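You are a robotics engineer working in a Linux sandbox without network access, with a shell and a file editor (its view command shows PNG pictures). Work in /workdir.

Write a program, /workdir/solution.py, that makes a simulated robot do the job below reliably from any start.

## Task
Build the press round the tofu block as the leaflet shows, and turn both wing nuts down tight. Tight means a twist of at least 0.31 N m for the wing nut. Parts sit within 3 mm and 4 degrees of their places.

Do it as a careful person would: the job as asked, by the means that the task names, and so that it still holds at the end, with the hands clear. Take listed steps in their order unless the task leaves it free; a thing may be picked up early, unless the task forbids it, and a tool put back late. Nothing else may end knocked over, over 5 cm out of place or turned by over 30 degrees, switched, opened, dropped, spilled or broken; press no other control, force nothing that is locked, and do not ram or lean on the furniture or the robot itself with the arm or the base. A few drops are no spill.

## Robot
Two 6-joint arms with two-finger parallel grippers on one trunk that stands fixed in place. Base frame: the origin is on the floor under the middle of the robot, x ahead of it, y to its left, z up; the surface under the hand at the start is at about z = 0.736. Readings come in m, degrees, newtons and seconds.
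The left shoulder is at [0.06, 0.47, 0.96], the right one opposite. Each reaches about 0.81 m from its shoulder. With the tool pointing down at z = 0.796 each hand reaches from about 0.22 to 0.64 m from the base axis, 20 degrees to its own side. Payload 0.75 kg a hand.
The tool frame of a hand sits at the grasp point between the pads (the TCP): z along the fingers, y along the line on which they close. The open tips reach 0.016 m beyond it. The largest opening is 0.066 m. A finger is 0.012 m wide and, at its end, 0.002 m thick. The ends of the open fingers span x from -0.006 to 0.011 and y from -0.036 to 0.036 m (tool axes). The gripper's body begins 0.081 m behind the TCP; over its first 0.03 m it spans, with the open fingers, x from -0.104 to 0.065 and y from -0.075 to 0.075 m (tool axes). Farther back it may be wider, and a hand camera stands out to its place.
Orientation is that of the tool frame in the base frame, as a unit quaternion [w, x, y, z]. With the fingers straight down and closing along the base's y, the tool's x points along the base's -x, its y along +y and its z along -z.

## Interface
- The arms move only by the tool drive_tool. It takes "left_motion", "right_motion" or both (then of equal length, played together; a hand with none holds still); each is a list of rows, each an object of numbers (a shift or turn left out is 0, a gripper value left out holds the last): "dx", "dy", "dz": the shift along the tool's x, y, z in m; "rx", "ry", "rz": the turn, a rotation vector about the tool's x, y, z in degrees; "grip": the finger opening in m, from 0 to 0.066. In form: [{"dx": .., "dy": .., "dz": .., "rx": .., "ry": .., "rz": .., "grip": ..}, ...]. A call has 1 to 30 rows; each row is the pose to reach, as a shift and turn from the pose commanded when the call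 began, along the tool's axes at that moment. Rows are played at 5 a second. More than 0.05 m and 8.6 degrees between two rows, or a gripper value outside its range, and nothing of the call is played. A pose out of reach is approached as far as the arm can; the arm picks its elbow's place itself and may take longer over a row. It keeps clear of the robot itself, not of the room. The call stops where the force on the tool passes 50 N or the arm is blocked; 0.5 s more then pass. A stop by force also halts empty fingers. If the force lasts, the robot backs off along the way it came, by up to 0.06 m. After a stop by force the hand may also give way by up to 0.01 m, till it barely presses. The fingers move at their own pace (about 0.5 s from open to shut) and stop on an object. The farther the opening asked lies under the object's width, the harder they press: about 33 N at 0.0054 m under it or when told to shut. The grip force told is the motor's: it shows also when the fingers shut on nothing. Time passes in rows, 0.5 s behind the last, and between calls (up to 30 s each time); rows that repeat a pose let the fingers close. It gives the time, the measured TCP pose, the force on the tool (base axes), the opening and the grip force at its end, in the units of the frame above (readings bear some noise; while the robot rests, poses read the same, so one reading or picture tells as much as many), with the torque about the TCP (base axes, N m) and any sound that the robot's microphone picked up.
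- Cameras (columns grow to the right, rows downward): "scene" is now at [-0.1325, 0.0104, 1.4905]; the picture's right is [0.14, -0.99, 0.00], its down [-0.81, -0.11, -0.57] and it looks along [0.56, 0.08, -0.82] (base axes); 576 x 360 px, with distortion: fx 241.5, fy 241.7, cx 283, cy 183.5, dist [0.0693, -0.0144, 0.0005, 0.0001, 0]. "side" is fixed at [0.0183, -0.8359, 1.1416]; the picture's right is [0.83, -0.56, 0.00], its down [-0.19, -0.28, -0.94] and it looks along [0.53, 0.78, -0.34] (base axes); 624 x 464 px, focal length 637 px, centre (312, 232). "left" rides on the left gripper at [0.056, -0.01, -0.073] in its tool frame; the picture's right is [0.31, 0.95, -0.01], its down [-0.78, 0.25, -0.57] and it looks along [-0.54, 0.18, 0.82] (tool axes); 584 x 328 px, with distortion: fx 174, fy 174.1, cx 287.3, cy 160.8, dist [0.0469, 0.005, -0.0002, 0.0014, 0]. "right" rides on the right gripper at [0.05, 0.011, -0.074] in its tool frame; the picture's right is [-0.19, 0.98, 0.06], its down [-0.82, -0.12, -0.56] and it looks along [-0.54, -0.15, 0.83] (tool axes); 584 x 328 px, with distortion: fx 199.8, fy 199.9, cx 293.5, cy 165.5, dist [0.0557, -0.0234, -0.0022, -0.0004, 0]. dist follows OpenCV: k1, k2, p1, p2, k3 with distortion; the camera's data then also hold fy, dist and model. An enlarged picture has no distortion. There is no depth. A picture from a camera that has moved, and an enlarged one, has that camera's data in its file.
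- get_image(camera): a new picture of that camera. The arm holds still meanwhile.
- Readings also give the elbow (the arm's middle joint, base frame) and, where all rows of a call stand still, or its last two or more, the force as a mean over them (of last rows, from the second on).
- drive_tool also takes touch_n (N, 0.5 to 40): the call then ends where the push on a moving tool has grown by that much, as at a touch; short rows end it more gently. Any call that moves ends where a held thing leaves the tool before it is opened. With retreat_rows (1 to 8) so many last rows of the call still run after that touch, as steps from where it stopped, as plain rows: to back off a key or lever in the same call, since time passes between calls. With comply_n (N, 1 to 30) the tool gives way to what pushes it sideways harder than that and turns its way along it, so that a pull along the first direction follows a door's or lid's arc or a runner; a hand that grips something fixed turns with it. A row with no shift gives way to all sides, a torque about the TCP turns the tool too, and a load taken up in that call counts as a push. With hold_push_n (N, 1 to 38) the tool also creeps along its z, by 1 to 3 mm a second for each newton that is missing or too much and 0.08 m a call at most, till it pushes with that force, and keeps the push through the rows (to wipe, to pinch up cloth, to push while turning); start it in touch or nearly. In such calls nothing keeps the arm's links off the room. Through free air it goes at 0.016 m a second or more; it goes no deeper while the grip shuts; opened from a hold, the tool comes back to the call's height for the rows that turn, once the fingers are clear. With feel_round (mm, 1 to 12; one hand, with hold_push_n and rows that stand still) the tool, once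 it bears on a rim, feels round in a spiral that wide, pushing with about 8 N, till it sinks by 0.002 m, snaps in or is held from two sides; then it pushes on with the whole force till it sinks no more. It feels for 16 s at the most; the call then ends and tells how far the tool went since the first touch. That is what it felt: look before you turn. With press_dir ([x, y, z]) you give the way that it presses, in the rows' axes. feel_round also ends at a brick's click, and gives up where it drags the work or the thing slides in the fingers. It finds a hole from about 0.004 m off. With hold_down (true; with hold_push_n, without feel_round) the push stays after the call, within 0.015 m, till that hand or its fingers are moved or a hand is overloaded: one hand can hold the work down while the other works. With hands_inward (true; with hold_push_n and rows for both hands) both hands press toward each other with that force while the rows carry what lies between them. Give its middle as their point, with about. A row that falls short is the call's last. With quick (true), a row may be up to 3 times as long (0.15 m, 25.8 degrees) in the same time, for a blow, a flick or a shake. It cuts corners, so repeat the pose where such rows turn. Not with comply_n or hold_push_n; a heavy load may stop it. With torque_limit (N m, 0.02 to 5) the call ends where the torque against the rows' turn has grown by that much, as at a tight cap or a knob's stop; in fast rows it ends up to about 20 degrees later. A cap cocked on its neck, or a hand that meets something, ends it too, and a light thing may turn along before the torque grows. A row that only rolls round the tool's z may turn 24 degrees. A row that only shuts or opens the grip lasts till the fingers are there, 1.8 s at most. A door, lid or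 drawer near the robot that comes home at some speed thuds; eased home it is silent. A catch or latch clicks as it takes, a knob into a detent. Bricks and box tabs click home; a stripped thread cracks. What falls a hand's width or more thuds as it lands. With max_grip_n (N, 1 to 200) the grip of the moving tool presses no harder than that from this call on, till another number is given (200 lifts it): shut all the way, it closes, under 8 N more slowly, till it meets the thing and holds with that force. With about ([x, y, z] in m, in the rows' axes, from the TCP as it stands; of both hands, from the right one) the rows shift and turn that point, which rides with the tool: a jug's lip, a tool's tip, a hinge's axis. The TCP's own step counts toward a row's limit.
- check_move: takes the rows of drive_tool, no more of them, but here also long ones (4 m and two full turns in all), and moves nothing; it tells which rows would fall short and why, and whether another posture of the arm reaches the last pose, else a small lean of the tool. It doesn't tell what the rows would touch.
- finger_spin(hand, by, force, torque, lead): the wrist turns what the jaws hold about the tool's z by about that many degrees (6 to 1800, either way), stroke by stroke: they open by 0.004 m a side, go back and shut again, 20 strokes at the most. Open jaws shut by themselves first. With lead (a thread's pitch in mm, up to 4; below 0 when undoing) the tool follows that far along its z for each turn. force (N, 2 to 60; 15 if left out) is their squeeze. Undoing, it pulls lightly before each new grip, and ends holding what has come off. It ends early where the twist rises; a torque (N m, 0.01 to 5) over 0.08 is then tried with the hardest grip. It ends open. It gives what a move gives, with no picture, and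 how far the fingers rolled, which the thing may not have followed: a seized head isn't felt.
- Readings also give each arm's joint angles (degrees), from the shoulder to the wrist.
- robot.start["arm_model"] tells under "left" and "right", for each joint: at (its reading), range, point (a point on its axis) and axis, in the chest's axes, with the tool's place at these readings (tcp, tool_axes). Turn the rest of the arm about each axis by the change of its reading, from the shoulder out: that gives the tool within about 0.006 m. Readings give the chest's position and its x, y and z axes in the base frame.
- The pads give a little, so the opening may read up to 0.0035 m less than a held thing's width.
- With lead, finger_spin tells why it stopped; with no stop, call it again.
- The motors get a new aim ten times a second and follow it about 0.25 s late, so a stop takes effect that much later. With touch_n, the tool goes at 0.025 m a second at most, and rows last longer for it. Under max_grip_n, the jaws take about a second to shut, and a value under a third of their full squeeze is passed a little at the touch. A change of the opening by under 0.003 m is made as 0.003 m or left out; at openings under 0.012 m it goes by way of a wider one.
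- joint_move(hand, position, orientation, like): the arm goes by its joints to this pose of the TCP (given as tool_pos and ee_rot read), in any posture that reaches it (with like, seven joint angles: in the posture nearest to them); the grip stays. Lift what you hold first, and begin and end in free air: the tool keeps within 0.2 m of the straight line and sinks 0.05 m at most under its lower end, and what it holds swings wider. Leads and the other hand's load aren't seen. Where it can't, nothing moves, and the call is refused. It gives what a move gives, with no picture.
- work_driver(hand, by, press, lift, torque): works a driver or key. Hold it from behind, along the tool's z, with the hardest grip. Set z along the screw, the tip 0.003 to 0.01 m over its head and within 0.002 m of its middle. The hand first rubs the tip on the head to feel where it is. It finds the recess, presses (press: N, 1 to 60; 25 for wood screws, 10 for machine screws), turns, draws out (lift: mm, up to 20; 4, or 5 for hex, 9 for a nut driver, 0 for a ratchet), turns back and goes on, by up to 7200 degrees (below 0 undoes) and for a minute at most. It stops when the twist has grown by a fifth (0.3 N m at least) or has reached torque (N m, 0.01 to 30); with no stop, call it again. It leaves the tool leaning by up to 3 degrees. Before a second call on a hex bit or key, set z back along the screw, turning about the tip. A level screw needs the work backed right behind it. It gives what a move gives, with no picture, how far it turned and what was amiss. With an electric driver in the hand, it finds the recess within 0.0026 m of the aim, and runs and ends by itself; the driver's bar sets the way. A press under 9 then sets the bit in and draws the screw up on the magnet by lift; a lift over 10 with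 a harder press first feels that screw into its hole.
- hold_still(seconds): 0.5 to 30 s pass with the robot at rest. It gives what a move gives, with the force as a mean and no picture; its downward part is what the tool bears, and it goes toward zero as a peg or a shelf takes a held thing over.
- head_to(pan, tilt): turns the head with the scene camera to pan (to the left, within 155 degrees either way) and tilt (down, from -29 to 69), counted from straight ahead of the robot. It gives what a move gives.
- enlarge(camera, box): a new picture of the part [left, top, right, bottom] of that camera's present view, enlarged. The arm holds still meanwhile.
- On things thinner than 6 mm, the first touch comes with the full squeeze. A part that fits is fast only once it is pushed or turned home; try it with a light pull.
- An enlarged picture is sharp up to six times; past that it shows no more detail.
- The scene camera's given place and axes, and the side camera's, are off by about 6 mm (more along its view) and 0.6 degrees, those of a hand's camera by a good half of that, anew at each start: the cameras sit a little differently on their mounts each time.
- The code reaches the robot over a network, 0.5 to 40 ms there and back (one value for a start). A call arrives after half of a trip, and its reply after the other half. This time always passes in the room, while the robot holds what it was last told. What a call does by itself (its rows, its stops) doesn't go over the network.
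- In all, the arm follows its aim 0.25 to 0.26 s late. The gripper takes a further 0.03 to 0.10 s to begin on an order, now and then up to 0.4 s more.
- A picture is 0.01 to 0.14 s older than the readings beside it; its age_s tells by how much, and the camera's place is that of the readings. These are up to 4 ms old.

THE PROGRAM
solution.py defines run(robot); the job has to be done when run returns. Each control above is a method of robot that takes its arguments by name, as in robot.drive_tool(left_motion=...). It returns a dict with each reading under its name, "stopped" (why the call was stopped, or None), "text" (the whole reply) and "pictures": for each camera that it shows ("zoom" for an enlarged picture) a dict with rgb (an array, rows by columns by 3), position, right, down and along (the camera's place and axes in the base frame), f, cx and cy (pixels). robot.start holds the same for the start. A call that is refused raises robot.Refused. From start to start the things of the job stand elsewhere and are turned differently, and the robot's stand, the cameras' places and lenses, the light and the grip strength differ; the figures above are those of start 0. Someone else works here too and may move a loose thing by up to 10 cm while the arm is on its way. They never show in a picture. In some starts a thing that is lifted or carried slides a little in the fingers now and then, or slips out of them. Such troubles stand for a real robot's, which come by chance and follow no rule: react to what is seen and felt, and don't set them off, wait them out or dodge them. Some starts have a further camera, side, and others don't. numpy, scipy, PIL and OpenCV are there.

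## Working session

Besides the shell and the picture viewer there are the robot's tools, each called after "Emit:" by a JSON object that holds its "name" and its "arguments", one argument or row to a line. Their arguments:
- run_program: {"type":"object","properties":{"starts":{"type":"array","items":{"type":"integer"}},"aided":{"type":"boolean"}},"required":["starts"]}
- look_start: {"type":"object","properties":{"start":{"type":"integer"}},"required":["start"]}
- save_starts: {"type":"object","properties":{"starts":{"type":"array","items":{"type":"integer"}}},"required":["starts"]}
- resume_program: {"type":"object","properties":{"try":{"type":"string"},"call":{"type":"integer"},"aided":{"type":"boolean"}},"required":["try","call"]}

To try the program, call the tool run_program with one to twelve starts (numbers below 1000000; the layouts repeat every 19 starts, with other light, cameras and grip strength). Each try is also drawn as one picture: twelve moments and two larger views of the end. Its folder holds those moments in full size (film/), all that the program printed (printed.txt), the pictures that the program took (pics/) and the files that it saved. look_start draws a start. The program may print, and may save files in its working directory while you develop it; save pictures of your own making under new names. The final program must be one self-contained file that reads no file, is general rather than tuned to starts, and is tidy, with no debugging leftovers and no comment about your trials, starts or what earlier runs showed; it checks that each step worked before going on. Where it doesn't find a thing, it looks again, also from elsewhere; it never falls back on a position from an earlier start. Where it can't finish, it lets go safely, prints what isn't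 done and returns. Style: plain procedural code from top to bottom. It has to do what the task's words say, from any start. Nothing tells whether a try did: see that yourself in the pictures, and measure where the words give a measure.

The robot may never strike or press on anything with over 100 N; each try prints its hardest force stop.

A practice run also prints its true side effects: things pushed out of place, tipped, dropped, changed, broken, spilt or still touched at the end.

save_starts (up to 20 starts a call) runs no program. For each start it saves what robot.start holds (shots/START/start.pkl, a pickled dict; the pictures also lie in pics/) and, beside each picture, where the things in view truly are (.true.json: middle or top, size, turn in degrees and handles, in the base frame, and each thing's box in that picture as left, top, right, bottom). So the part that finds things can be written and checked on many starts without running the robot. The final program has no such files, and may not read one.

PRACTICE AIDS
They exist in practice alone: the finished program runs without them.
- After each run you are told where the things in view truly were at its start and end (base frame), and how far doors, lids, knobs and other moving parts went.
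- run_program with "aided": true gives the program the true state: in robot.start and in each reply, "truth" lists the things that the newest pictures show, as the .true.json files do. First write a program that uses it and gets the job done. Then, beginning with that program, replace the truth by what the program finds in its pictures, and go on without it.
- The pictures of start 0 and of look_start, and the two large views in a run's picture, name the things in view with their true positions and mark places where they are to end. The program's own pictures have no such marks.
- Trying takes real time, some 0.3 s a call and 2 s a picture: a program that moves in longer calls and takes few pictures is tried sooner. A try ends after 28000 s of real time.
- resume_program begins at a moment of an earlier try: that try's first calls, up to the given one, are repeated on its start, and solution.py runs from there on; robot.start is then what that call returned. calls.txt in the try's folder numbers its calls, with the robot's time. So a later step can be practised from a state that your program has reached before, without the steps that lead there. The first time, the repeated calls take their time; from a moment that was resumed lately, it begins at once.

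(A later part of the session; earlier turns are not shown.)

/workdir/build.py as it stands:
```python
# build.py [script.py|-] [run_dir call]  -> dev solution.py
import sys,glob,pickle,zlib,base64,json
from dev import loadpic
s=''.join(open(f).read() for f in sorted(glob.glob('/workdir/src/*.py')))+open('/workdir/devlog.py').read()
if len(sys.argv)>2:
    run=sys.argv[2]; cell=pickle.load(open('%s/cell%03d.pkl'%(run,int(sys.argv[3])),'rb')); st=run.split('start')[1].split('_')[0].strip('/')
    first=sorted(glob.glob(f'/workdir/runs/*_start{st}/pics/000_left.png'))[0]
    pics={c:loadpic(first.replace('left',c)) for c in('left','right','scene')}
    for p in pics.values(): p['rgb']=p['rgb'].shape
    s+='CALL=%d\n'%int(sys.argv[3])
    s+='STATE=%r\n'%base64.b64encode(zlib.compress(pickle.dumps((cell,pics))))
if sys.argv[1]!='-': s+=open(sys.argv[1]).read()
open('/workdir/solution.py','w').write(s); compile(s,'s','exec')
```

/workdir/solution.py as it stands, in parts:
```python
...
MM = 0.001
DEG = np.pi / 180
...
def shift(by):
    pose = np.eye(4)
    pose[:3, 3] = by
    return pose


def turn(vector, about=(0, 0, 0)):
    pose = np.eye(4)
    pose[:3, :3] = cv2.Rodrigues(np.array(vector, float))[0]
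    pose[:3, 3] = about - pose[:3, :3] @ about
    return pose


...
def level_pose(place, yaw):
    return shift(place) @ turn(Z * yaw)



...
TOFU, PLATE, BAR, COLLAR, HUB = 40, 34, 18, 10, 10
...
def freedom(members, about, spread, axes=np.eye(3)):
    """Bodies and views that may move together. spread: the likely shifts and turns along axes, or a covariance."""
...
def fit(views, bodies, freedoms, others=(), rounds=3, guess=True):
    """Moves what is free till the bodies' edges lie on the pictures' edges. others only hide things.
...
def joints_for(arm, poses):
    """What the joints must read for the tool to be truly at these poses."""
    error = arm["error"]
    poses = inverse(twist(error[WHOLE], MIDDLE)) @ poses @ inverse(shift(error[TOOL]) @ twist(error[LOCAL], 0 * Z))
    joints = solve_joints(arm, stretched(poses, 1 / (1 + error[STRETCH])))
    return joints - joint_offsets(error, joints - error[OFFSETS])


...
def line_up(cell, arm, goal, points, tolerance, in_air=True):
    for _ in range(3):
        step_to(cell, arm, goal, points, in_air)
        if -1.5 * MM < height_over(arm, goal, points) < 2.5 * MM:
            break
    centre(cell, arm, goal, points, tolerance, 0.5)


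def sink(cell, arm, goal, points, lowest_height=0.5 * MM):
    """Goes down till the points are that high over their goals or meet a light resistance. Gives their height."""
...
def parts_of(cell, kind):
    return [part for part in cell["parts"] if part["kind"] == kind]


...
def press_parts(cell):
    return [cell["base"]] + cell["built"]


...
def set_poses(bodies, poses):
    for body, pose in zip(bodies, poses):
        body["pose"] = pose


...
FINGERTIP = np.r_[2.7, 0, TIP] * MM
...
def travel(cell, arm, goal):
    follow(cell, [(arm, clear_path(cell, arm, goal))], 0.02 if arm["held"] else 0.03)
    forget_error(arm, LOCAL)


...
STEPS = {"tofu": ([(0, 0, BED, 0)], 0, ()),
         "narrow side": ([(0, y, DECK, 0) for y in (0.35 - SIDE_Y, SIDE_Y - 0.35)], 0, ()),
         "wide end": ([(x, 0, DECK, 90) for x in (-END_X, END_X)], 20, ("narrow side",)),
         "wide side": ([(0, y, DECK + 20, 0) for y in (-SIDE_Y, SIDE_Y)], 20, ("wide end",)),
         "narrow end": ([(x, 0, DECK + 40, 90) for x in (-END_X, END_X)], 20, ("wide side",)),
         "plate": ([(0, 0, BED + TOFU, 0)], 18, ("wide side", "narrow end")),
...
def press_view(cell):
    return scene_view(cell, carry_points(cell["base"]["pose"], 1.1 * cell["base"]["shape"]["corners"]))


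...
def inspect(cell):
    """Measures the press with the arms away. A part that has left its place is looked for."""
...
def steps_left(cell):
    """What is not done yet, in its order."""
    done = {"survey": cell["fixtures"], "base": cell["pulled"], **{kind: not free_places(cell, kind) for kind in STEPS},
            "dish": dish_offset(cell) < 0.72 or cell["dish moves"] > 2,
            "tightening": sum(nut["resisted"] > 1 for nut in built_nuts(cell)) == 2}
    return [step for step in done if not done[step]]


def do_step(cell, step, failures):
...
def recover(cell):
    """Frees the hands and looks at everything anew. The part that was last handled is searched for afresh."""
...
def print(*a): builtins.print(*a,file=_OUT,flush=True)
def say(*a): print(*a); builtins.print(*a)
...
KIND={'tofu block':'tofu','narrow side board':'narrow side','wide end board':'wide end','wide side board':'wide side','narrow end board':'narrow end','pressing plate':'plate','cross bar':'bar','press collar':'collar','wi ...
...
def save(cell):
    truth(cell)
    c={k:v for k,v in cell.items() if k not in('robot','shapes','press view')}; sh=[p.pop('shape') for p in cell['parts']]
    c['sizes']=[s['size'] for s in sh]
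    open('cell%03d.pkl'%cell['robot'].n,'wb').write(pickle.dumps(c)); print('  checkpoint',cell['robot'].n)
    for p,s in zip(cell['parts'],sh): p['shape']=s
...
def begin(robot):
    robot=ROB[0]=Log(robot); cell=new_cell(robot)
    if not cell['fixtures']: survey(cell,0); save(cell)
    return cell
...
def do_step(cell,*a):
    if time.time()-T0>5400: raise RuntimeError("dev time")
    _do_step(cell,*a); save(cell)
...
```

```bash
cd /workdir && cat > x3.py <<'E'
T0=time.time()
def zs(cell):
    T=cell['robot'].get_image(camera='scene')['truth']; z=lambda t:(t['foot_top_z'][0]+t['foot_top_z'][1]+t['centre'][2])/3*1e3
    s=cell['size']*1e3; z0=[z(t) for t in T if t['name']=='press base'][0]-69*s
    v=[press_view(cell)]; P=press_parts(cell); old=[p['pose'] for p in P]
    fit(v,P,[freedom(P,P[0]['pose'][:3,3],[MM,MM,0,0,0,DEG])]+[freedom([p],p['pose'][:3,3],[0,0,2*MM,0,0,0]) for p in P[1:]],[])
    o=' own '+' '.join('%.2f'%((p['pose']-b)[2,3]/MM) for p,b in zip(P[1:],old[1:])); set_poses(P,old)
    return ' '.join('%.1f'%(z(t)-z0-m*s) for n,m in (('tofu block',46),('pressing plate',83),('cross bar',109)) for t in T if t['name']==n)+o
def run(robot):
    import traceback
    global straighten,covered,frame_parts
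    for k in ('narrow side','wide end','wide side','narrow end'): del STEPS[k]
    STEPS['plate']=(STEPS['plate'][0],0,()); straighten=inspect; covered=lambda c,p:False; frame_parts=lambda c:[]
    for k in ('narrow side board','wide end board','wide side board','narrow end board'): del KIND[k]
    try:
        cell=begin(robot); bad=0; R=cell['robot']
        while steps_left(cell)[0]!='collar':
            try: do_step(cell,steps_left(cell)[0],0); save(cell)
            except Failed as e:
                print('Trouble',e); bad+=1; recover(cell)
                if bad>3: raise
        inspect(cell); arm=cell['arms'][1]; arm['grip']=0.0; bar=parts_of(cell,'bar')[0]
        goal=level_pose(bar['pose'][:3,3]+Z*(BAR*cell['size']+FINGERTIP[2]),110*DEG)@turn(Y*np.pi)
        travel(cell,arm,joints_for(arm,shift(Z*0.03)@goal)); line_up(cell,arm,shift(Z*0.007)@goal,[FINGERTIP],1.5*MM)
        print('Z air',zs(cell)); sink(cell,arm,goal,[FINGERTIP],1*MM); print('Z near',zs(cell))
        for f in (3,8,15,30,30):
            r=R.drive_tool(right_motion=[{}]*15,hold_push_n=f,hold_down=True)
            print('Z',f,r['right_tool_pos'],r['right_contact_force'],zs(cell))
        R.drive_tool(right_motion=[{'dz':-0.01*k} for k in range(1,8)]); print('Z off',zs(cell)); R.hold_still(seconds=10); print('Z later',zs(cell))
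    except Exception as e: print(traceback.format_exc()); say('EXC',repr(e)[:200])
    say('real %.0f'%(time.time()-T0))
E
python build.py x3.py && python lint.py solution.py
```

```text
UNDEFINED STATE in new_cell
unused local run {'straighten', 'covered', 'frame_parts'}
shadows run {'straighten', 'covered', 'frame_parts'}
```

Emit:
{"name": "run_program", "arguments": {
  "starts": [96,133,135,141],
  "aided": true
}}

```text
start 96: the program ran to its end; ended at 494 s after 276 calls; force stops 0; side effects: tp tofu broken; the hand isn't clear of tp bar; picture: runs/036_start96/film.png
truly, at the start (base frame, m): press base middle [0.482, -0.063, 0.823], turned -101.0 degrees; tofu block middle [0.67, -0.082, 0.774], turned 102.0 degrees; narrow side board middle [0.451, 0.187, 0.759], turned -87.0 degrees; narrow side board middle [0.527, 0.252, 0.759], turned -100.0 degrees; wide end board middle [0.526, -0.24, 0.77], turned 2.0 degrees; wide end board middle [0.466, -0.296, 0.77], turned -13.0 degrees; wide side board middle [0.583, 0.189, 0.77], turned -97.0 degrees; wide side board middle [0.638, 0.149, 0.77], turned -90.0 degrees; narrow end board middle [0.516, -0.34, 0.759], turned 10.0 degrees; narrow end board middle [0.614, -0.387, 0.759], turned -6.0 degrees; pressing plate middle [0.646, -0.292, 0.766], turned -105.0 degrees; cross bar middle [0.721, 0.155, 0.758], turned -95.0 degrees; press collar middle [0.642, 0.281, 0.753], turned -95.0 degrees; press collar middle [0.728, 0.327, 0.753], turned -49.0 degrees; wing nut middle [0.702, -0.362, 0.759], turned -64.0 degrees; wing nut middle [0.614, -0.439, 0.759], turned -96.0 degrees
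truly, at the end (base frame, m): press base middle [0.34, -0.035, 0.823], turned -90.0 degrees; tofu block middle [0.34, -0.036, 0.791], turned 90.0 degrees; narrow side board middle [0.451, 0.187, 0.759], turned -87.0 degrees; narrow side board middle [0.527, 0.252, 0.759], turned -100.0 degrees; wide end board middle [0.526, -0.24, 0.77], turned 2.0 degrees; wide end board middle [0.466, -0.296, 0.77], turned -13.0 degrees; wide side board middle [0.583, 0.189, 0.77], turned -97.0 degrees; wide side board middle [0.638, 0.149, 0.77], turned -90.0 degrees; narrow end board middle [0.516, -0.34, 0.759], turned 10.0 degrees; narrow end board middle [0.614, -0.387, 0.759], turned -6.0 degrees; pressing plate middle [0.339, -0.037, 0.824], turned -90.0 degrees; cross bar middle [0.34, -0.036, 0.852], turned -90.0 degrees; press collar middle [0.629, 0.279, 0.753], turned -81.0 degrees; press collar middle [0.728, 0.327, 0.753], turned -49.0 degrees; wing nut middle [0.702, -0.362, 0.759], turned -64.0 degrees; wing nut middle [0.614, -0.439, 0.759], turned -96.0 degrees
real 468

start 133: the program ran to its end; ended at 523 s after 294 calls; force stops 0; side effects: tp tofu broken; the hand isn't clear of tp bar; picture: runs/036_start133/film.png
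truly, at the start (base frame, m): press base middle [0.459, -0.061, 0.808], turned -88.0 degrees; tofu block middle [0.627, -0.06, 0.761], turned 99.0 degrees; narrow side board middle [0.411, 0.181, 0.747], turned -97.0 degrees; narrow side board middle [0.48, 0.214, 0.747], turned -110.0 degrees; wide end board middle [0.433, -0.247, 0.757], turned 7.0 degrees; wide end board middle [0.39, -0.29, 0.757], turned -25.0 degrees; wide side board middle [0.57, 0.168, 0.757], turned -94.0 degrees; wide side board middle [0.616, 0.169, 0.757], turned -90.0 degrees; narrow end board middle [0.426, -0.342, 0.747], turned 5.0 degrees; narrow end board middle [0.474, -0.399, 0.747], turned -6.0 degrees; pressing plate middle [0.624, -0.236, 0.754], turned -63.0 degrees; cross bar middle [0.69, 0.232, 0.746], turned -107.0 degrees; press collar middle [0.517, 0.362, 0.742], turned -59.0 degrees; press collar middle [0.544, 0.313, 0.742], turned -84.0 degrees; wing nut middle [0.487, -0.465, 0.747], turned -88.0 degrees; wing nut middle [0.627, -0.422, 0.747], turned -55.0 degrees
truly, at the end (base frame, m): press base middle [0.353, -0.04, 0.808], turned -89.0 degrees; tofu block middle [0.353, -0.039, 0.775], turned 91.0 degrees; narrow side board middle [0.411, 0.181, 0.747], turned -97.0 degrees; narrow side board middle [0.48, 0.214, 0.747], turned -110.0 degrees; wide end board middle [0.433, -0.247, 0.757], turned 7.0 degrees; wide end board middle [0.39, -0.29, 0.757], turned -25.0 degrees; wide side board middle [0.57, 0.168, 0.757], turned -94.0 degrees; wide side board middle [0.616, 0.169, 0.757], turned -90.0 degrees; narrow end board middle [0.426, -0.342, 0.747], turned 5.0 degrees; narrow end board middle [0.474, -0.399, 0.747], turned -6.0 degrees; pressing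 plate middle [0.354, -0.04, 0.804], turned -89.0 degrees; cross bar middle [0.351, -0.041, 0.831], turned -89.0 degrees; press collar middle [0.517, 0.362, 0.742], turned -59.0 degrees; press collar middle [0.544, 0.313, 0.742], turned -84.0 degrees; wing nut middle [0.487, -0.465, 0.747], turned -88.0 degrees; wing nut middle [0.627, -0.422, 0.747], turned -55.0 degrees
real 483

start 135: the program ran to its end; ended at 471 s after 271 calls; force stops 0; side effects: tp tofu broken; the hand isn't clear of tp bar; picture: runs/036_start135/film.png
truly, at the start (base frame, m): press base middle [0.456, -0.023, 0.799], turned -90.0 degrees; tofu block middle [0.61, -0.089, 0.756], turned 83.0 degrees; narrow side board middle [0.397, 0.241, 0.743], turned -80.0 degrees; narrow side board middle [0.499, 0.255, 0.743], turned -100.0 degrees; wide end board middle [0.379, -0.238, 0.752], turned -19.0 degrees; wide end board middle [0.491, -0.262, 0.752], turned 12.0 degrees; wide side board middle [0.57, 0.228, 0.752], turned -77.0 degrees; wide side board middle [0.633, 0.193, 0.752], turned -93.0 degrees; narrow end board middle [0.497, -0.348, 0.743], turned -9.0 degrees; narrow end board middle [0.37, -0.39, 0.743], turned 21.0 degrees; pressing plate middle [0.618, -0.271, 0.749], turned -92.0 degrees; cross bar middle [0.667, 0.14, 0.742], turned -96.0 degrees; press collar middle [0.486, 0.398, 0.738], turned -73.0 degrees; press collar middle [0.675, 0.36, 0.738], turned -86.0 degrees; wing nut middle [0.47, -0.447, 0.743], turned -65.0 degrees; wing nut middle [0.753, -0.348, 0.743], turned -31.0 degrees
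truly, at the end (base frame, m): press base middle [0.349, -0.037, 0.799], turned -90.0 degrees; tofu block middle [0.348, -0.038, 0.771], turned 91.0 degrees; narrow side board middle [0.397, 0.241, 0.743], turned -80.0 degrees; narrow side board middle [0.499, 0.255, 0.743], turned -100.0 degrees; wide end board middle [0.379, -0.238, 0.752], turned -19.0 degrees; wide end board middle [0.491, -0.262, 0.752], turned 12.0 degrees; wide side board middle [0.57, 0.228, 0.752], turned -77.0 degrees; wide side board middle [0.326, -0.021, 0.815], turned -89.0 degrees; narrow end board middle [0.497, -0.348, 0.743], turned -9.0 degrees; narrow end board middle [0.37, -0.39, 0.743], turned 21.0 degrees; pressing plate middle [0.348, -0.038, 0.8], turned -90.0 degrees; cross bar middle [0.349, -0.037, 0.826], turned -90.0 degrees; press collar middle [0.486, 0.398, 0.738], turned -73.0 degrees; press collar middle [0.675, 0.36, 0.738], turned -86.0 degrees; wing nut middle [0.47, -0.447, 0.743], turned -65.0 degrees; wing nut middle [0.753, -0.348, 0.743], turned -31.0 degrees
real 465

start 141: the program ran to its end; ended at 574 s after 311 calls; force stops 0; side effects: tp tofu broken; the hand isn't clear of tp bar; picture: runs/036_start141/film.png
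truly, at the start (base frame, m): press base middle [0.545, -0.009, 0.8], turned -105.0 degrees; tofu block middle [0.671, -0.09, 0.755], turned -92.0 degrees; narrow side board middle [0.426, 0.132, 0.741], turned -86.0 degrees; narrow side board middle [0.527, 0.234, 0.741], turned -97.0 degrees; wide end board middle [0.505, -0.188, 0.751], turned 21.0 degrees; wide end board middle [0.496, -0.27, 0.751], turned 41.0 degrees; wide side board middle [0.581, 0.231, 0.751], turned -101.0 degrees; wide side board middle [0.636, 0.224, 0.751], turned -90.0 degrees; narrow end board middle [0.509, -0.355, 0.741], turned -15.0 degrees; narrow end board middle [0.551, -0.439, 0.741], turned -6.0 degrees; pressing plate middle [0.676, -0.277, 0.748], turned -48.0 degrees; cross bar middle [0.702, 0.211, 0.74], turned -84.0 degrees; press collar middle [0.571, 0.357, 0.736], turned -44.0 degrees; press collar middle [0.524, 0.392, 0.736], turned -72.0 degrees; wing nut middle [0.727, -0.431, 0.741], turned -76.0 degrees; wing nut middle [0.655, -0.441, 0.741], turned -82.0 degrees
truly, at the end (base frame, m): press base middle [0.353, -0.033, 0.8], turned -91.0 degrees; tofu block middle [0.354, -0.034, 0.772], turned -90.0 degrees; narrow side board middle [0.414, 0.221, 0.741], turned -85.0 degrees; narrow side board middle [0.527, 0.234, 0.741], turned -97.0 degrees; wide end board middle [0.505, -0.188, 0.751], turned 21.0 degrees; wide end board middle [0.496, -0.27, 0.751], turned 41.0 degrees; wide side board middle [0.581, 0.231, 0.751], turned -101.0 degrees; wide side board middle [0.636, 0.224, 0.751], turned -90.0 degrees; narrow end board middle [0.509, -0.355, 0.741], turned -15.0 degrees; narrow end board middle [0.551, -0.439, 0.741], turned -6.0 degrees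; pressing plate middle [0.351, -0.035, 0.804], turned 89.0 degrees; cross bar middle [0.352, -0.034, 0.83], turned -91.0 degrees; press collar middle [0.571, 0.357, 0.736], turned -44.0 degrees; press collar middle [0.524, 0.392, 0.736], turned -72.0 degrees; wing nut middle [0.727, -0.431, 0.741], turned -76.0 degrees; wing nut middle [0.655, -0.441, 0.741], turned -82.0 degrees
real 525
```

```bash
cd /workdir && for r in runs/036*; do echo $r; grep -E "^(Z|Trouble)" $r/out.txt; grep -E "^      grip" $r/out.txt | tail -1; done
```

```text
runs/036_start133
Z air 0.0 -0.1 0.1 own 0.10 0.06 0.19
Z near 0.0 -0.1 0.1 own 0.09 0.06 0.17
Z 3 [0.3534, -0.0433, 0.8722] [-0.8, -1.6, 1.9] -1.3 -2.4 -2.2 own 0.01 -2.32 -2.32
Z 8 [0.3539, -0.0427, 0.8671] [-1.6, -2.1, 9.2] -3.6 -7.4 -7.2 own -0.09 -6.72 -6.08
Z 15 [0.3551, -0.0424, 0.8619] [-1.5, -3.8, 16.1] -6.3 -12.4 -12.6 own 0.08 1.93 -1.91
Z 30 [0.3552, -0.0424, 0.8522] [-7.8, -13.4, 31.8] -11.3 -22.4 -22.2 own -0.29 -1.16 -1.91
Z 30 [0.3557, -0.0415, 0.8505] [-6.3, -11.7, 31.8] -12.0 -23.8 -23.6 own -0.30 -2.60 -3.32
Z off -9.3 -18.1 -17.9 own -0.11 -1.37 -1.81
Z later -9.0 -17.8 -17.9 own -0.08 -1.13 -1.60
      grip 43.7 5.8
runs/036_start135
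Z air 0.1 0.2 0.2 own 0.13 0.16 0.28
Z near -0.2 -0.5 -0.5 own 0.11 -0.24 -0.21
Z 3 [0.3508, -0.0375, 0.8592] [-1.9, -2.5, 4.9] -2.2 -4.1 -4.2 own -0.09 -3.21 -3.27
Z 8 [0.3509, -0.0368, 0.8565] [-1.2, 0.0, 8.2] -3.2 -6.8 -6.8 own -0.25 -5.78 -5.82
Z 15 [0.3512, -0.0367, 0.8542] [-2.7, -5.4, 15.2] -4.5 -9.1 -9.2 own -0.60 3.81 1.64
Z 30 [0.3515, -0.0364, 0.8457] [-8.8, -14.4, 31.7] -8.5 -17.5 -17.5 own -1.09 -4.36 0.10
Z 30 [0.3518, -0.0361, 0.8445] [-8.5, -12.9, 32.4] -9.2 -18.8 -18.8 own -1.18 -5.64 -1.18
Z off -6.2 -12.5 -12.5 own -0.73 -1.11 3.22
Z later -6.2 -12.5 -12.2 own -0.69 -0.90 3.38
      grip 40.4 6.5
runs/036_start141
Z air -0.0 0.0 0.0 own 0.14 0.15 0.16
Z near -0.0 0.0 0.0 own 0.15 0.13 0.15
Z 3 [0.3543, -0.0314, 0.8614] [-0.7, -0.8, 0.3] -1.0 -3.0 -3.0 own -0.07 -2.68 -2.57
Z 8 [0.3555, -0.0308, 0.8574] [-0.6, -1.5, 9.5] -3.0 -7.0 -7.0 own 0.26 -5.48 -5.17
Z 15 [0.3556, -0.0306, 0.855] [-2.6, -4.0, 15.5] -4.7 -9.0 -9.0 own -0.13 1.84 -1.84
Z 30 [0.356, -0.0305, 0.8476] [-9.1, -14.5, 31.9] -8.0 -16.3 -16.3 own -0.67 4.36 1.80
Z 30 [0.3561, -0.0304, 0.8471] [-9.5, -15.7, 31.2] -8.3 -17.0 -17.0 own -0.62 3.89 1.27
Z off -5.0 -10.0 -10.0 own -0.16 -0.10 -1.63
Z later -5.0 -10.0 -10.0 own -0.14 0.11 -1.22
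      grip 41.8 7.4
runs/036_start96
Z air -0.1 -0.1 0.0 own -0.00 -0.01 0.05
Z near -0.1 -0.1 0.0 own 0.01 -0.04 0.01
Z 3 [0.3461, -0.0447, 0.8897] [0.6, -0.4, 1.0] -1.1 -2.5 -2.3 own -0.05 -2.29 -1.68
Z 8 [0.3464, -0.0442, 0.8845] [0.0, -1.1, 9.3] -3.8 -7.5 -7.6 own -0.04 -7.18 0.84
Z 15 [0.3461, -0.0442, 0.8807] [-1.6, -3.1, 15.2] -5.4 -11.1 -11.3 own -0.18 -0.25 -0.82
Z 30 [0.3465, -0.0443, 0.8718] [-6.2, -8.0, 31.3] -10.1 -20.1 -20.0 own -0.40 1.63 -0.66
Z 30 [0.3467, -0.0443, 0.8703] [-4.9, -7.2, 31.0] -10.4 -21.1 -21.6 own -0.39 0.41 -1.96
Z off -7.1 -14.1 -14.3 own -0.35 4.65 2.26
Z later -7.1 -13.8 -14.0 own -0.36 4.85 2.46
      grip 46.0 5.6
```

```bash
cd /workdir && wc -l src/*.py && cat src/l_nuts.py && cat x2.py && cat build.py
```

```text
   104 src/a_geometry.py
   238 src/b_shapes.py
   303 src/c_vision.py
   138 src/d_search.py
    99 src/e_kinematics.py
   213 src/f_motion.py
   425 src/g_look.py
   359 src/h_plan.py
   181 src/i_steps.py
    64 src/j_base.py
   273 src/k_build.py
   251 src/l_nuts.py
   117 src/n_run.py
  2765 total

# ---------------------------------------------------------------- the wing nuts
# Under a slanting bar the tofu and the plate creep aside, so both nuts start turned alike and get the same turns.
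# While they run free, the fingers' edges push the wings round, which hardly stirs the press. Near their seats they are
# turned together by the wing tips, a grip that slips before it does harm. In the end the edges slowly push them tight.

TIGHT, FRICTION = 0.31, 0.55
WANTED_TWIST, IDLE_TWIST, TWIST_PER_ANGLE = TIGHT + FRICTION, 0.17, 0.41 / DEG
PITCH, NEARLY_DOWN = 1.25 * MM, 1.8 * MM
ROD_TIP = ROD_TOP - (BED + TOFU + PLATE + BAR + COLLAR)
EDGE_LEAD = 40 * DEG
# The openings in mm to which the fingers close on a nut: quickly, gently, firmly.
BY_EDGES, BY_TIPS, BY_HUB = (24, 24, 24), (WING_SPAN + 10, WING_SPAN - 9, WING_SPAN - 9), (26.5, 13.5, 13.5)


def built_nuts(cell):
    return [part for part in cell["built"] if part["kind"] == "nut"]


def nut_height(cell, nut):
    return (nut["pose"] - place_pose(cell, nut["place"]))[2, 3]


def heading_of(joints):
    return joints[5] - joints[0]


def wing_grip(nut):
    return nut["pose"] @ level_pose(Z * (TIP + 5) * MM, 90 * DEG) @ turn(Y * np.pi)


def wing_heading(nut, near):
    """The heading, near the given one, at which the hand closes on the wing tips."""
    return near + wrap(heading_of(joints_for(nut["arm"], wing_grip(nut))) - near, np.pi)


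def round_nut(nut, heading):
    return wing_grip(nut) @ turn(Z * (heading - heading_of(joints_for(nut["arm"], wing_grip(nut)))))


def note_turn(nut, heading):
    """Notes that the nut has turned with its hand from that heading on."""
    angle = heading_of(nut["arm"]["joints"]) - heading
    nut["turned"] += angle
    nut["pose"] = nut["pose"] @ level_pose(-Z * PITCH * angle / (2 * np.pi), -angle)


def roll_hands(cell, nuts, headings, pace=19 * DEG, **options):
    """Rolls the nuts' hands to these headings. Tells whether they got there."""
    arms = [nut["arm"] for nut in nuts]
    turns = [(heading - heading_of(arm["command"])) * np.eye(6)[5] for arm, heading in zip(arms, headings)]
    shares = np.linspace(0, 1, int(np.abs(turns).max() / pace) + 2)[1:, None]
    try:
        play(cell, [(arm, arm["command"] + shares * whole) for arm, whole in zip(arms, turns)], **options)
    except Failed:
        return False
    return True


def start_nut(cell, arm, aim):
    """Sets the nut on the tip of its rod and turns it as far as the wrist goes. Tells whether it resists a light pull."""
    nut, middle = arm["held"], [arm["hold"][:3, 3]]
    nut.update(place=aim["place"], arm=arm, turned=0, starts=[], seated=False, resisted=0)
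    headings = heading_of(arm["command"]) + np.linspace(0, HIGHEST[5] - arm["command"][5], 6)
    for heading in [*headings, None]:
        seat = level_pose(place_pose(cell, nut["place"])[:3, 3], yaw_of(hand_pose(arm) @ arm["hold"]))
        goal = seat @ inverse(arm["hold"])
        if heading is not None:
            height = sink(cell, arm, goal, middle, 5 * MM)
            print('   start', height / MM)
            steer(cell, arm, goal, middle, 0, 1.2 * MM * (height > (ROD_TIP - 0.5) * cell["size"]))
            roll_hands(cell, [nut], [heading], 8 * DEG)
    note_turn(nut, headings[0])
    rest = hand_pose(arm)
    step_to(cell, arm, shift(Z * 6 * MM) @ rest, middle, False)
    see_load(cell, arm, 2)
    print('   PULL %.1f %.1f seen %.1f' % (height_over(arm, goal, middle) / MM, height_over(arm, rest, middle) / MM, nut_height(cell, nut) / MM), cell['robot'].last[arm['side'] + '_contact_force'])
    lifted = height_over(arm, rest, middle) > 3 * MM
    if nut_height(cell, nut) > (ROD_TIP + (0.3 if lifted else 3)) * cell["size"]:
        step_to(cell, arm, shift(Z * 0.02) @ goal, middle)
        roll_hands(cell, [nut], headings[:1])
        return False
    step_to(cell, arm, shift(Z * MM) @ rest, middle, False)
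    set_grip(cell, arm, OPEN)
    arm["held"] = None
    look_at_nut(cell, nut)
    rise(cell, arm)
    return True


def look_at_nut(cell, nut, trust=1.0):
    """Sees how the nut is turned, and corrects its height by that share of what shows."""
    axis, height, yaw = place_pose(cell, nut["place"])[:2, 3], nut["pose"][2, 3], yaw_of(nut["pose"])
    for guess in yaw + np.r_[0, 45, -45, 90] * DEG:
        nut["pose"] = level_pose(np.r_[axis, height], guess)
        if look(cell, nut["arm"], nut, [0.3 * MM, 0.3 * MM, 1.5 * MM, 0, 0, 6 * DEG]) and nut["match"] > 0.72:
            print('   NUT h %.2f' % (nut_height(cell, nut) / MM), nut['arm']['side'], 'base', cell["base"]["pose"][:2, 3] / MM, '%.1f' % (yaw_of(cell["base"]["pose"]) / DEG))
            nut["pose"] = shift(Z * (1 - trust) * (height - nut["pose"][2, 3])) @ nut["pose"]
            nut["turned"] += wrap(yaw - yaw_of(nut["pose"]), np.pi)
            return
    nut["pose"] = level_pose(np.r_[axis, height], yaw)
    raise Failed("a nut is not seen on its rod")


def centre_on(cell, nut):
    arm = nut["arm"]
    goal, tips = round_nut(nut, heading_of(arm["joints"])), [Z * 0.01]
    if abs(height_over(arm, goal, tips)) > 1.3 * MM or abs(level_misses(arm, goal, tips)).max() > 2.5 * MM:
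        line_up(cell, arm, goal, tips, 1.1 * MM, False)
    else:
        centre(cell, arm, goal, tips, 1.1 * MM, 0.5)


def reach_nut(cell, nut):
    arm = nut["arm"]
    arm["grip"] = OPEN
    travel(cell, arm, joints_for(arm, shift(Z * HOVER) @ round_nut(nut, 0)))
    look_at_nut(cell, nut)
    line_up(cell, arm, shift(Z * 4 * MM) @ round_nut(nut, 0), [FINGERTIP], 2 * MM)
    centre_on(cell, nut)


def set_fingers(cell, nuts, openings, force=200):
    for nut, opening in zip(nuts, openings):
        nut["arm"]["grip"] = opening
    play(cell, [(nut["arm"], [nut["arm"]["command"]] * (4 if force < 10 else 1)) for nut in nuts], max_grip_n=force)


def take_nuts(cell, nuts, grips):
    """Closes the hands round the nuts without jolting the press. A grip is a heading and the openings."""
    roll_hands(cell, nuts, [heading for heading, _ in grips])
    for nut in nuts:
        centre_on(cell, nut)
    for openings, force in zip(np.transpose([openings for _, openings in grips]), (200, 5, 200)):
        set_fingers(cell, nuts, openings * cell["size"], force)


def release_nuts(cell, nuts):
    """Opens the hands, turns their brackets out of each other's way if need be, and measures the press."""
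    set_fingers(cell, nuts, [OPEN, OPEN])
    if np.ptp([heading_of(arm["joints"]) for arm in cell["arms"]]) > 30 * DEG:
        roll_hands(cell, nuts, [0, 0])
    measure_press(cell)
    for nut in nuts:
        look_at_nut(cell, nut, 0.4)


def holding_heading(nut):
    """The heading at which a hand holds the press still by this nut, with its bracket turned from the other hand."""
    away = -45 * DEG * np.sign(nut["arm"]["shoulder"][1])
    return np.clip(wing_heading(nut, away + 90 * DEG) - 90 * DEG, away - 60 * DEG, away + 60 * DEG)


def plate_drift(cell):
    """How far the plate is off its place along the bar."""
    return (inverse(cell["base"]["pose"]) @ parts_of(cell, "plate")[0]["pose"])[0, 3]


def lag(nut, drift):
    """The angle by which a nut is behind, by its turns and by the height at which it seems to have started.

    The plate creeps toward the lower nut, so the one that it has left is to lead.
    """
    late = np.pi * np.mean(nut["starts"] or [0]) / PITCH
    return late - nut["turned"] - np.sign(nut["place"][0]) * np.clip(24 * drift / MM, -100, 100) * DEG


def roll_to_seat(cell, nuts, firsts, last, pace, limit):
    """Turns the nuts from their first headings to the last, or till the twist has grown by that limit."""
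    stopped = not roll_hands(cell, nuts, [last, last], pace, torque_limit=limit)
    for nut, first in zip(nuts, firsts):
        nut["seated"] = stopped
        note_turn(nut, first)


def twirl(cell, nuts):
    """Pushes the first nut, which runs free, round by up to half a turn."""
    touch = wing_heading(nuts[0], EDGE_LEAD) - EDGE_LEAD
    print('  STROKE t%.0f' % cell['robot'].last['time'], *['%.2f%s' % (nut_height(cell, n) / MM, '*' * (n is nuts[0])) for n in built_nuts(cell)], 'twirl', *['%.0f' % (n['turned'] / DEG) for n in built_nuts(cell)])
    take_nuts(cell, nuts[:1], [(touch - 22 * DEG, BY_EDGES)])
    roll_to_seat(cell, nuts[:1], [touch], 108 * DEG, 10 * DEG, 0.3)
    release_nuts(cell, nuts[:1])
    for nut in nuts:
        nut["starts"].append(nut_height(cell, nut) + PITCH * nut["turned"] / (2 * np.pi))


def turn_down(cell, nuts, level):
    """Turns the first nut by up to half a turn or till it seats. The other hand does the same, or holds the press."""
    headings = [wing_heading(nut, -12 * DEG) for nut in nuts]
    both = level and np.ptp(headings) < 30 * DEG and not nuts[1]["seated"]
    print('  STROKE t%.0f' % cell['robot'].last['time'], *['%.2f%s' % (nut_height(cell, n) / MM, '*' * bool(both or n is nuts[0])) for n in built_nuts(cell)], 'tips', *['%.0f' % (n['turned'] / DEG) for n in built_nuts(cell)])
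    take_nuts(cell, nuts, [(headings[0], BY_TIPS), (headings[1], BY_TIPS) if both else (holding_heading(nuts[1]), BY_HUB)])
    if any(abs(nut["arm"]["opening"] - WING_SPAN * cell["size"]) > 5 * MM for nut in nuts[:1 + both]):
        raise Failed("the fingers missed a nut's wings")
    roll_to_seat(cell, nuts[:1 + both], headings, 90 * DEG, 7 * DEG, 0.16)
    release_nuts(cell, nuts)


def push_wings(cell, nut, last):
    """Rolls on in small steps till the wanted twist or that heading is reached. Gives the twist near the end."""
    arm, twists = nut["arm"], [0]
    log = []
    while twists[-1] < WANTED_TWIST and heading_of(arm["command"]) < last and len(twists) < 90:
        step = np.clip((WANTED_TWIST - twists[-1]) / TWIST_PER_ANGLE, 0.5 * DEG, 2 * DEG)
        roll_hands(cell, [nut], [heading_of(arm["command"]) + step])
        twists.append(-arm["twist"])
        log.append('%.1f:%.2f' % ((heading_of(arm["joints"]) - last) / DEG + 45, -arm["twist"]))
    print('   WIND', arm['side'], 't%.0f' % cell['robot'].last['time'], *log)
    return max(twists[-4:])


def push_tight(cell, nuts):
    """Pushes the wings of the first nut round, and counts how often in a row it has resisted the wanted twist."""
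    (nut, other), base = nuts, cell["base"]
    arm, before = nut["arm"], inverse(base["pose"]) @ nut["pose"]
    touch = wing_heading(nut, 20 * DEG - arm["joints"][0]) - EDGE_LEAD
    take_nuts(cell, nuts, [(touch - 7 * DEG, BY_EDGES), (holding_heading(other), BY_HUB)])
    reached = push_wings(cell, nut, touch + 45 * DEG)
    nut["seated"] = reached > IDLE_TWIST
    note_turn(nut, touch)
    roll_hands(cell, [nut], [heading_of(arm["command"]) - 5 * DEG])
    release_nuts(cell, nuts)
    if abs(wrap(yaw_of(inverse(base["pose"] @ before) @ nut["pose"]), np.pi)) > 7 * DEG:
        nut["resisted"], other["resisted"] = 0, min(other["resisted"], 1)
    nut["resisted"] = nut["resisted"] + 1 if reached >= WANTED_TWIST else 0
    print('   PUSHED', arm['side'], '%.0f' % (yaw_of(inverse(base["pose"] @ before) @ nut["pose"]) / -DEG), nut['resisted'])


def tighten_nuts(cell):
    """Runs the nuts down and tightens them in turn, till each has resisted twice without moving on."""
    inspect(cell)
    nuts, drifts = built_nuts(cell), [plate_drift(cell)] * 2
    for nut in nuts:
        reach_nut(cell, nut)
    while min(nut["resisted"] for nut in nuts) < 2:
        if len(drifts) > 60:
            raise Failed("the nuts don't get tight")
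        foreseen = drifts[-1] + 1.5 * (drifts[-1] - drifts[-2])
        nuts.sort(key=lambda nut: (nut["resisted"], -lag(nut, foreseen)))
        if nuts[0]["seated"]:
            push_tight(cell, nuts)
        elif nuts[1]["seated"] or np.mean([nut_height(cell, nut) for nut in nuts]) < NEARLY_DOWN:
            turn_down(cell, nuts, lag(nuts[0], foreseen) - lag(nuts[1], foreseen) < 110 * DEG)
        else:
            twirl(cell, nuts)
        drifts.append(plate_drift(cell))
        print('  PLATE t%.0f' % cell['robot'].last['time'], *['%s %.2f/%d %.2f %.2f' % (p['kind'], p['match'], p['seen'], *(inverse(cell["base"]["pose"]) @ p['pose'])[:2, 3] / MM) for p in parts_of(cell, 'plate') + parts_of(cell, 'bar')])
    for nut in nuts:
        rise(cell, nut["arm"])
    inspect(cell)

T0=time.time(); PICS=[]; _play=play
def snap(cell,tag):
    pose=cell["scene"]["pose"]
    PICS.append((tag,cell['robot'].last['time'],enlarged(cell,"scene",pose,carry_points(cell["base"]["pose"],1.1*cell["base"]["shape"]["corners"])),[dict(a) for a in cell['arms']],[p['pose'] for p in cell['parts']]))
def spy(cell,tracks,**k):
    try: _play(cell,tracks,**k)
    finally:
        nuts=built_nuts(cell)
        if not any(n['seated'] for n in nuts) and np.mean([nut_height(cell,n) for n in nuts])<1.3*MM and (k or len(tracks)==2):
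            snap(cell,'roll' if 'torque_limit' in k else 'back' if not k else 'open' if tracks[0][0]['grip']==OPEN else 'close')
def run(robot):
    import traceback
    global straighten,play,covered
    for k in ('narrow side','wide end','wide side','narrow end'): del STEPS[k]
    STEPS['plate']=(STEPS['plate'][0],0,()); straighten=inspect; covered=lambda c,p:False
    for k in ('narrow side board','wide end board','wide side board','narrow end board'): del KIND[k]
    try:
        cell=begin(robot); bad=0
        while steps_left(cell)[0] not in('dish','tightening'):
            try: do_step(cell,steps_left(cell)[0],0); save(cell)
            except Failed as e:
                print('Trouble',e); bad+=1; recover(cell)
                if bad>3: raise
        play=spy; tighten_nuts(cell); truth(cell,say)
    except Exception as e: print(traceback.format_exc()); say('EXC',repr(e)[:200])
    for tag,t,pic,arms,poses in PICS:
        set_poses(cell['parts'],poses); v=[make_view(pic,cell['scene']['grey'],cell['scene']['pose'],arm_bodies(dict(arms=arms)),cell['parts'])]; press=press_parts(cell)
        refit(cell,v,press,2*MM,1.5*DEG)
        for i in range(2): fit(v,press[:4],[sliding(p,0.7*MM,0.6*DEG) for p in press[:4]],press[4:])
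        print('M',tag,'%.1f'%t,*['%.2f %.2f'%(*((inverse(press[0]['pose'])@p['pose'])[:2,3]/MM),) for p in press[1:4]],*['%.2f'%a['twist'] for a in arms])
    say('real %.0f'%(time.time()-T0))
# build.py [script.py|-] [run_dir call]  -> dev solution.py
import sys,glob,pickle,zlib,base64,json
from dev import loadpic
s=''.join(open(f).read() for f in sorted(glob.glob('/workdir/src/*.py')))+open('/workdir/devlog.py').read()
if len(sys.argv)>2:
    run=sys.argv[2]; cell=pickle.load(open('%s/cell%03d.pkl'%(run,int(sys.argv[3])),'rb')); st=run.split('start')[1].split('_')[0].strip('/')
    first=sorted(glob.glob(f'/workdir/runs/*_start{st}/pics/000_left.png'))[0]
    pics={c:loadpic(first.replace('left',c)) for c in('left','right','scene')}
    for p in pics.values(): p['rgb']=p['rgb'].shape
    s+='CALL=%d\n'%int(sys.argv[3])
    s+='STATE=%r\n'%base64.b64encode(zlib.compress(pickle.dumps((cell,pics))))
if sys.argv[1]!='-': s+=open(sys.argv[1]).read()
open('/workdir/solution.py','w').write(s); compile(s,'s','exec')
```

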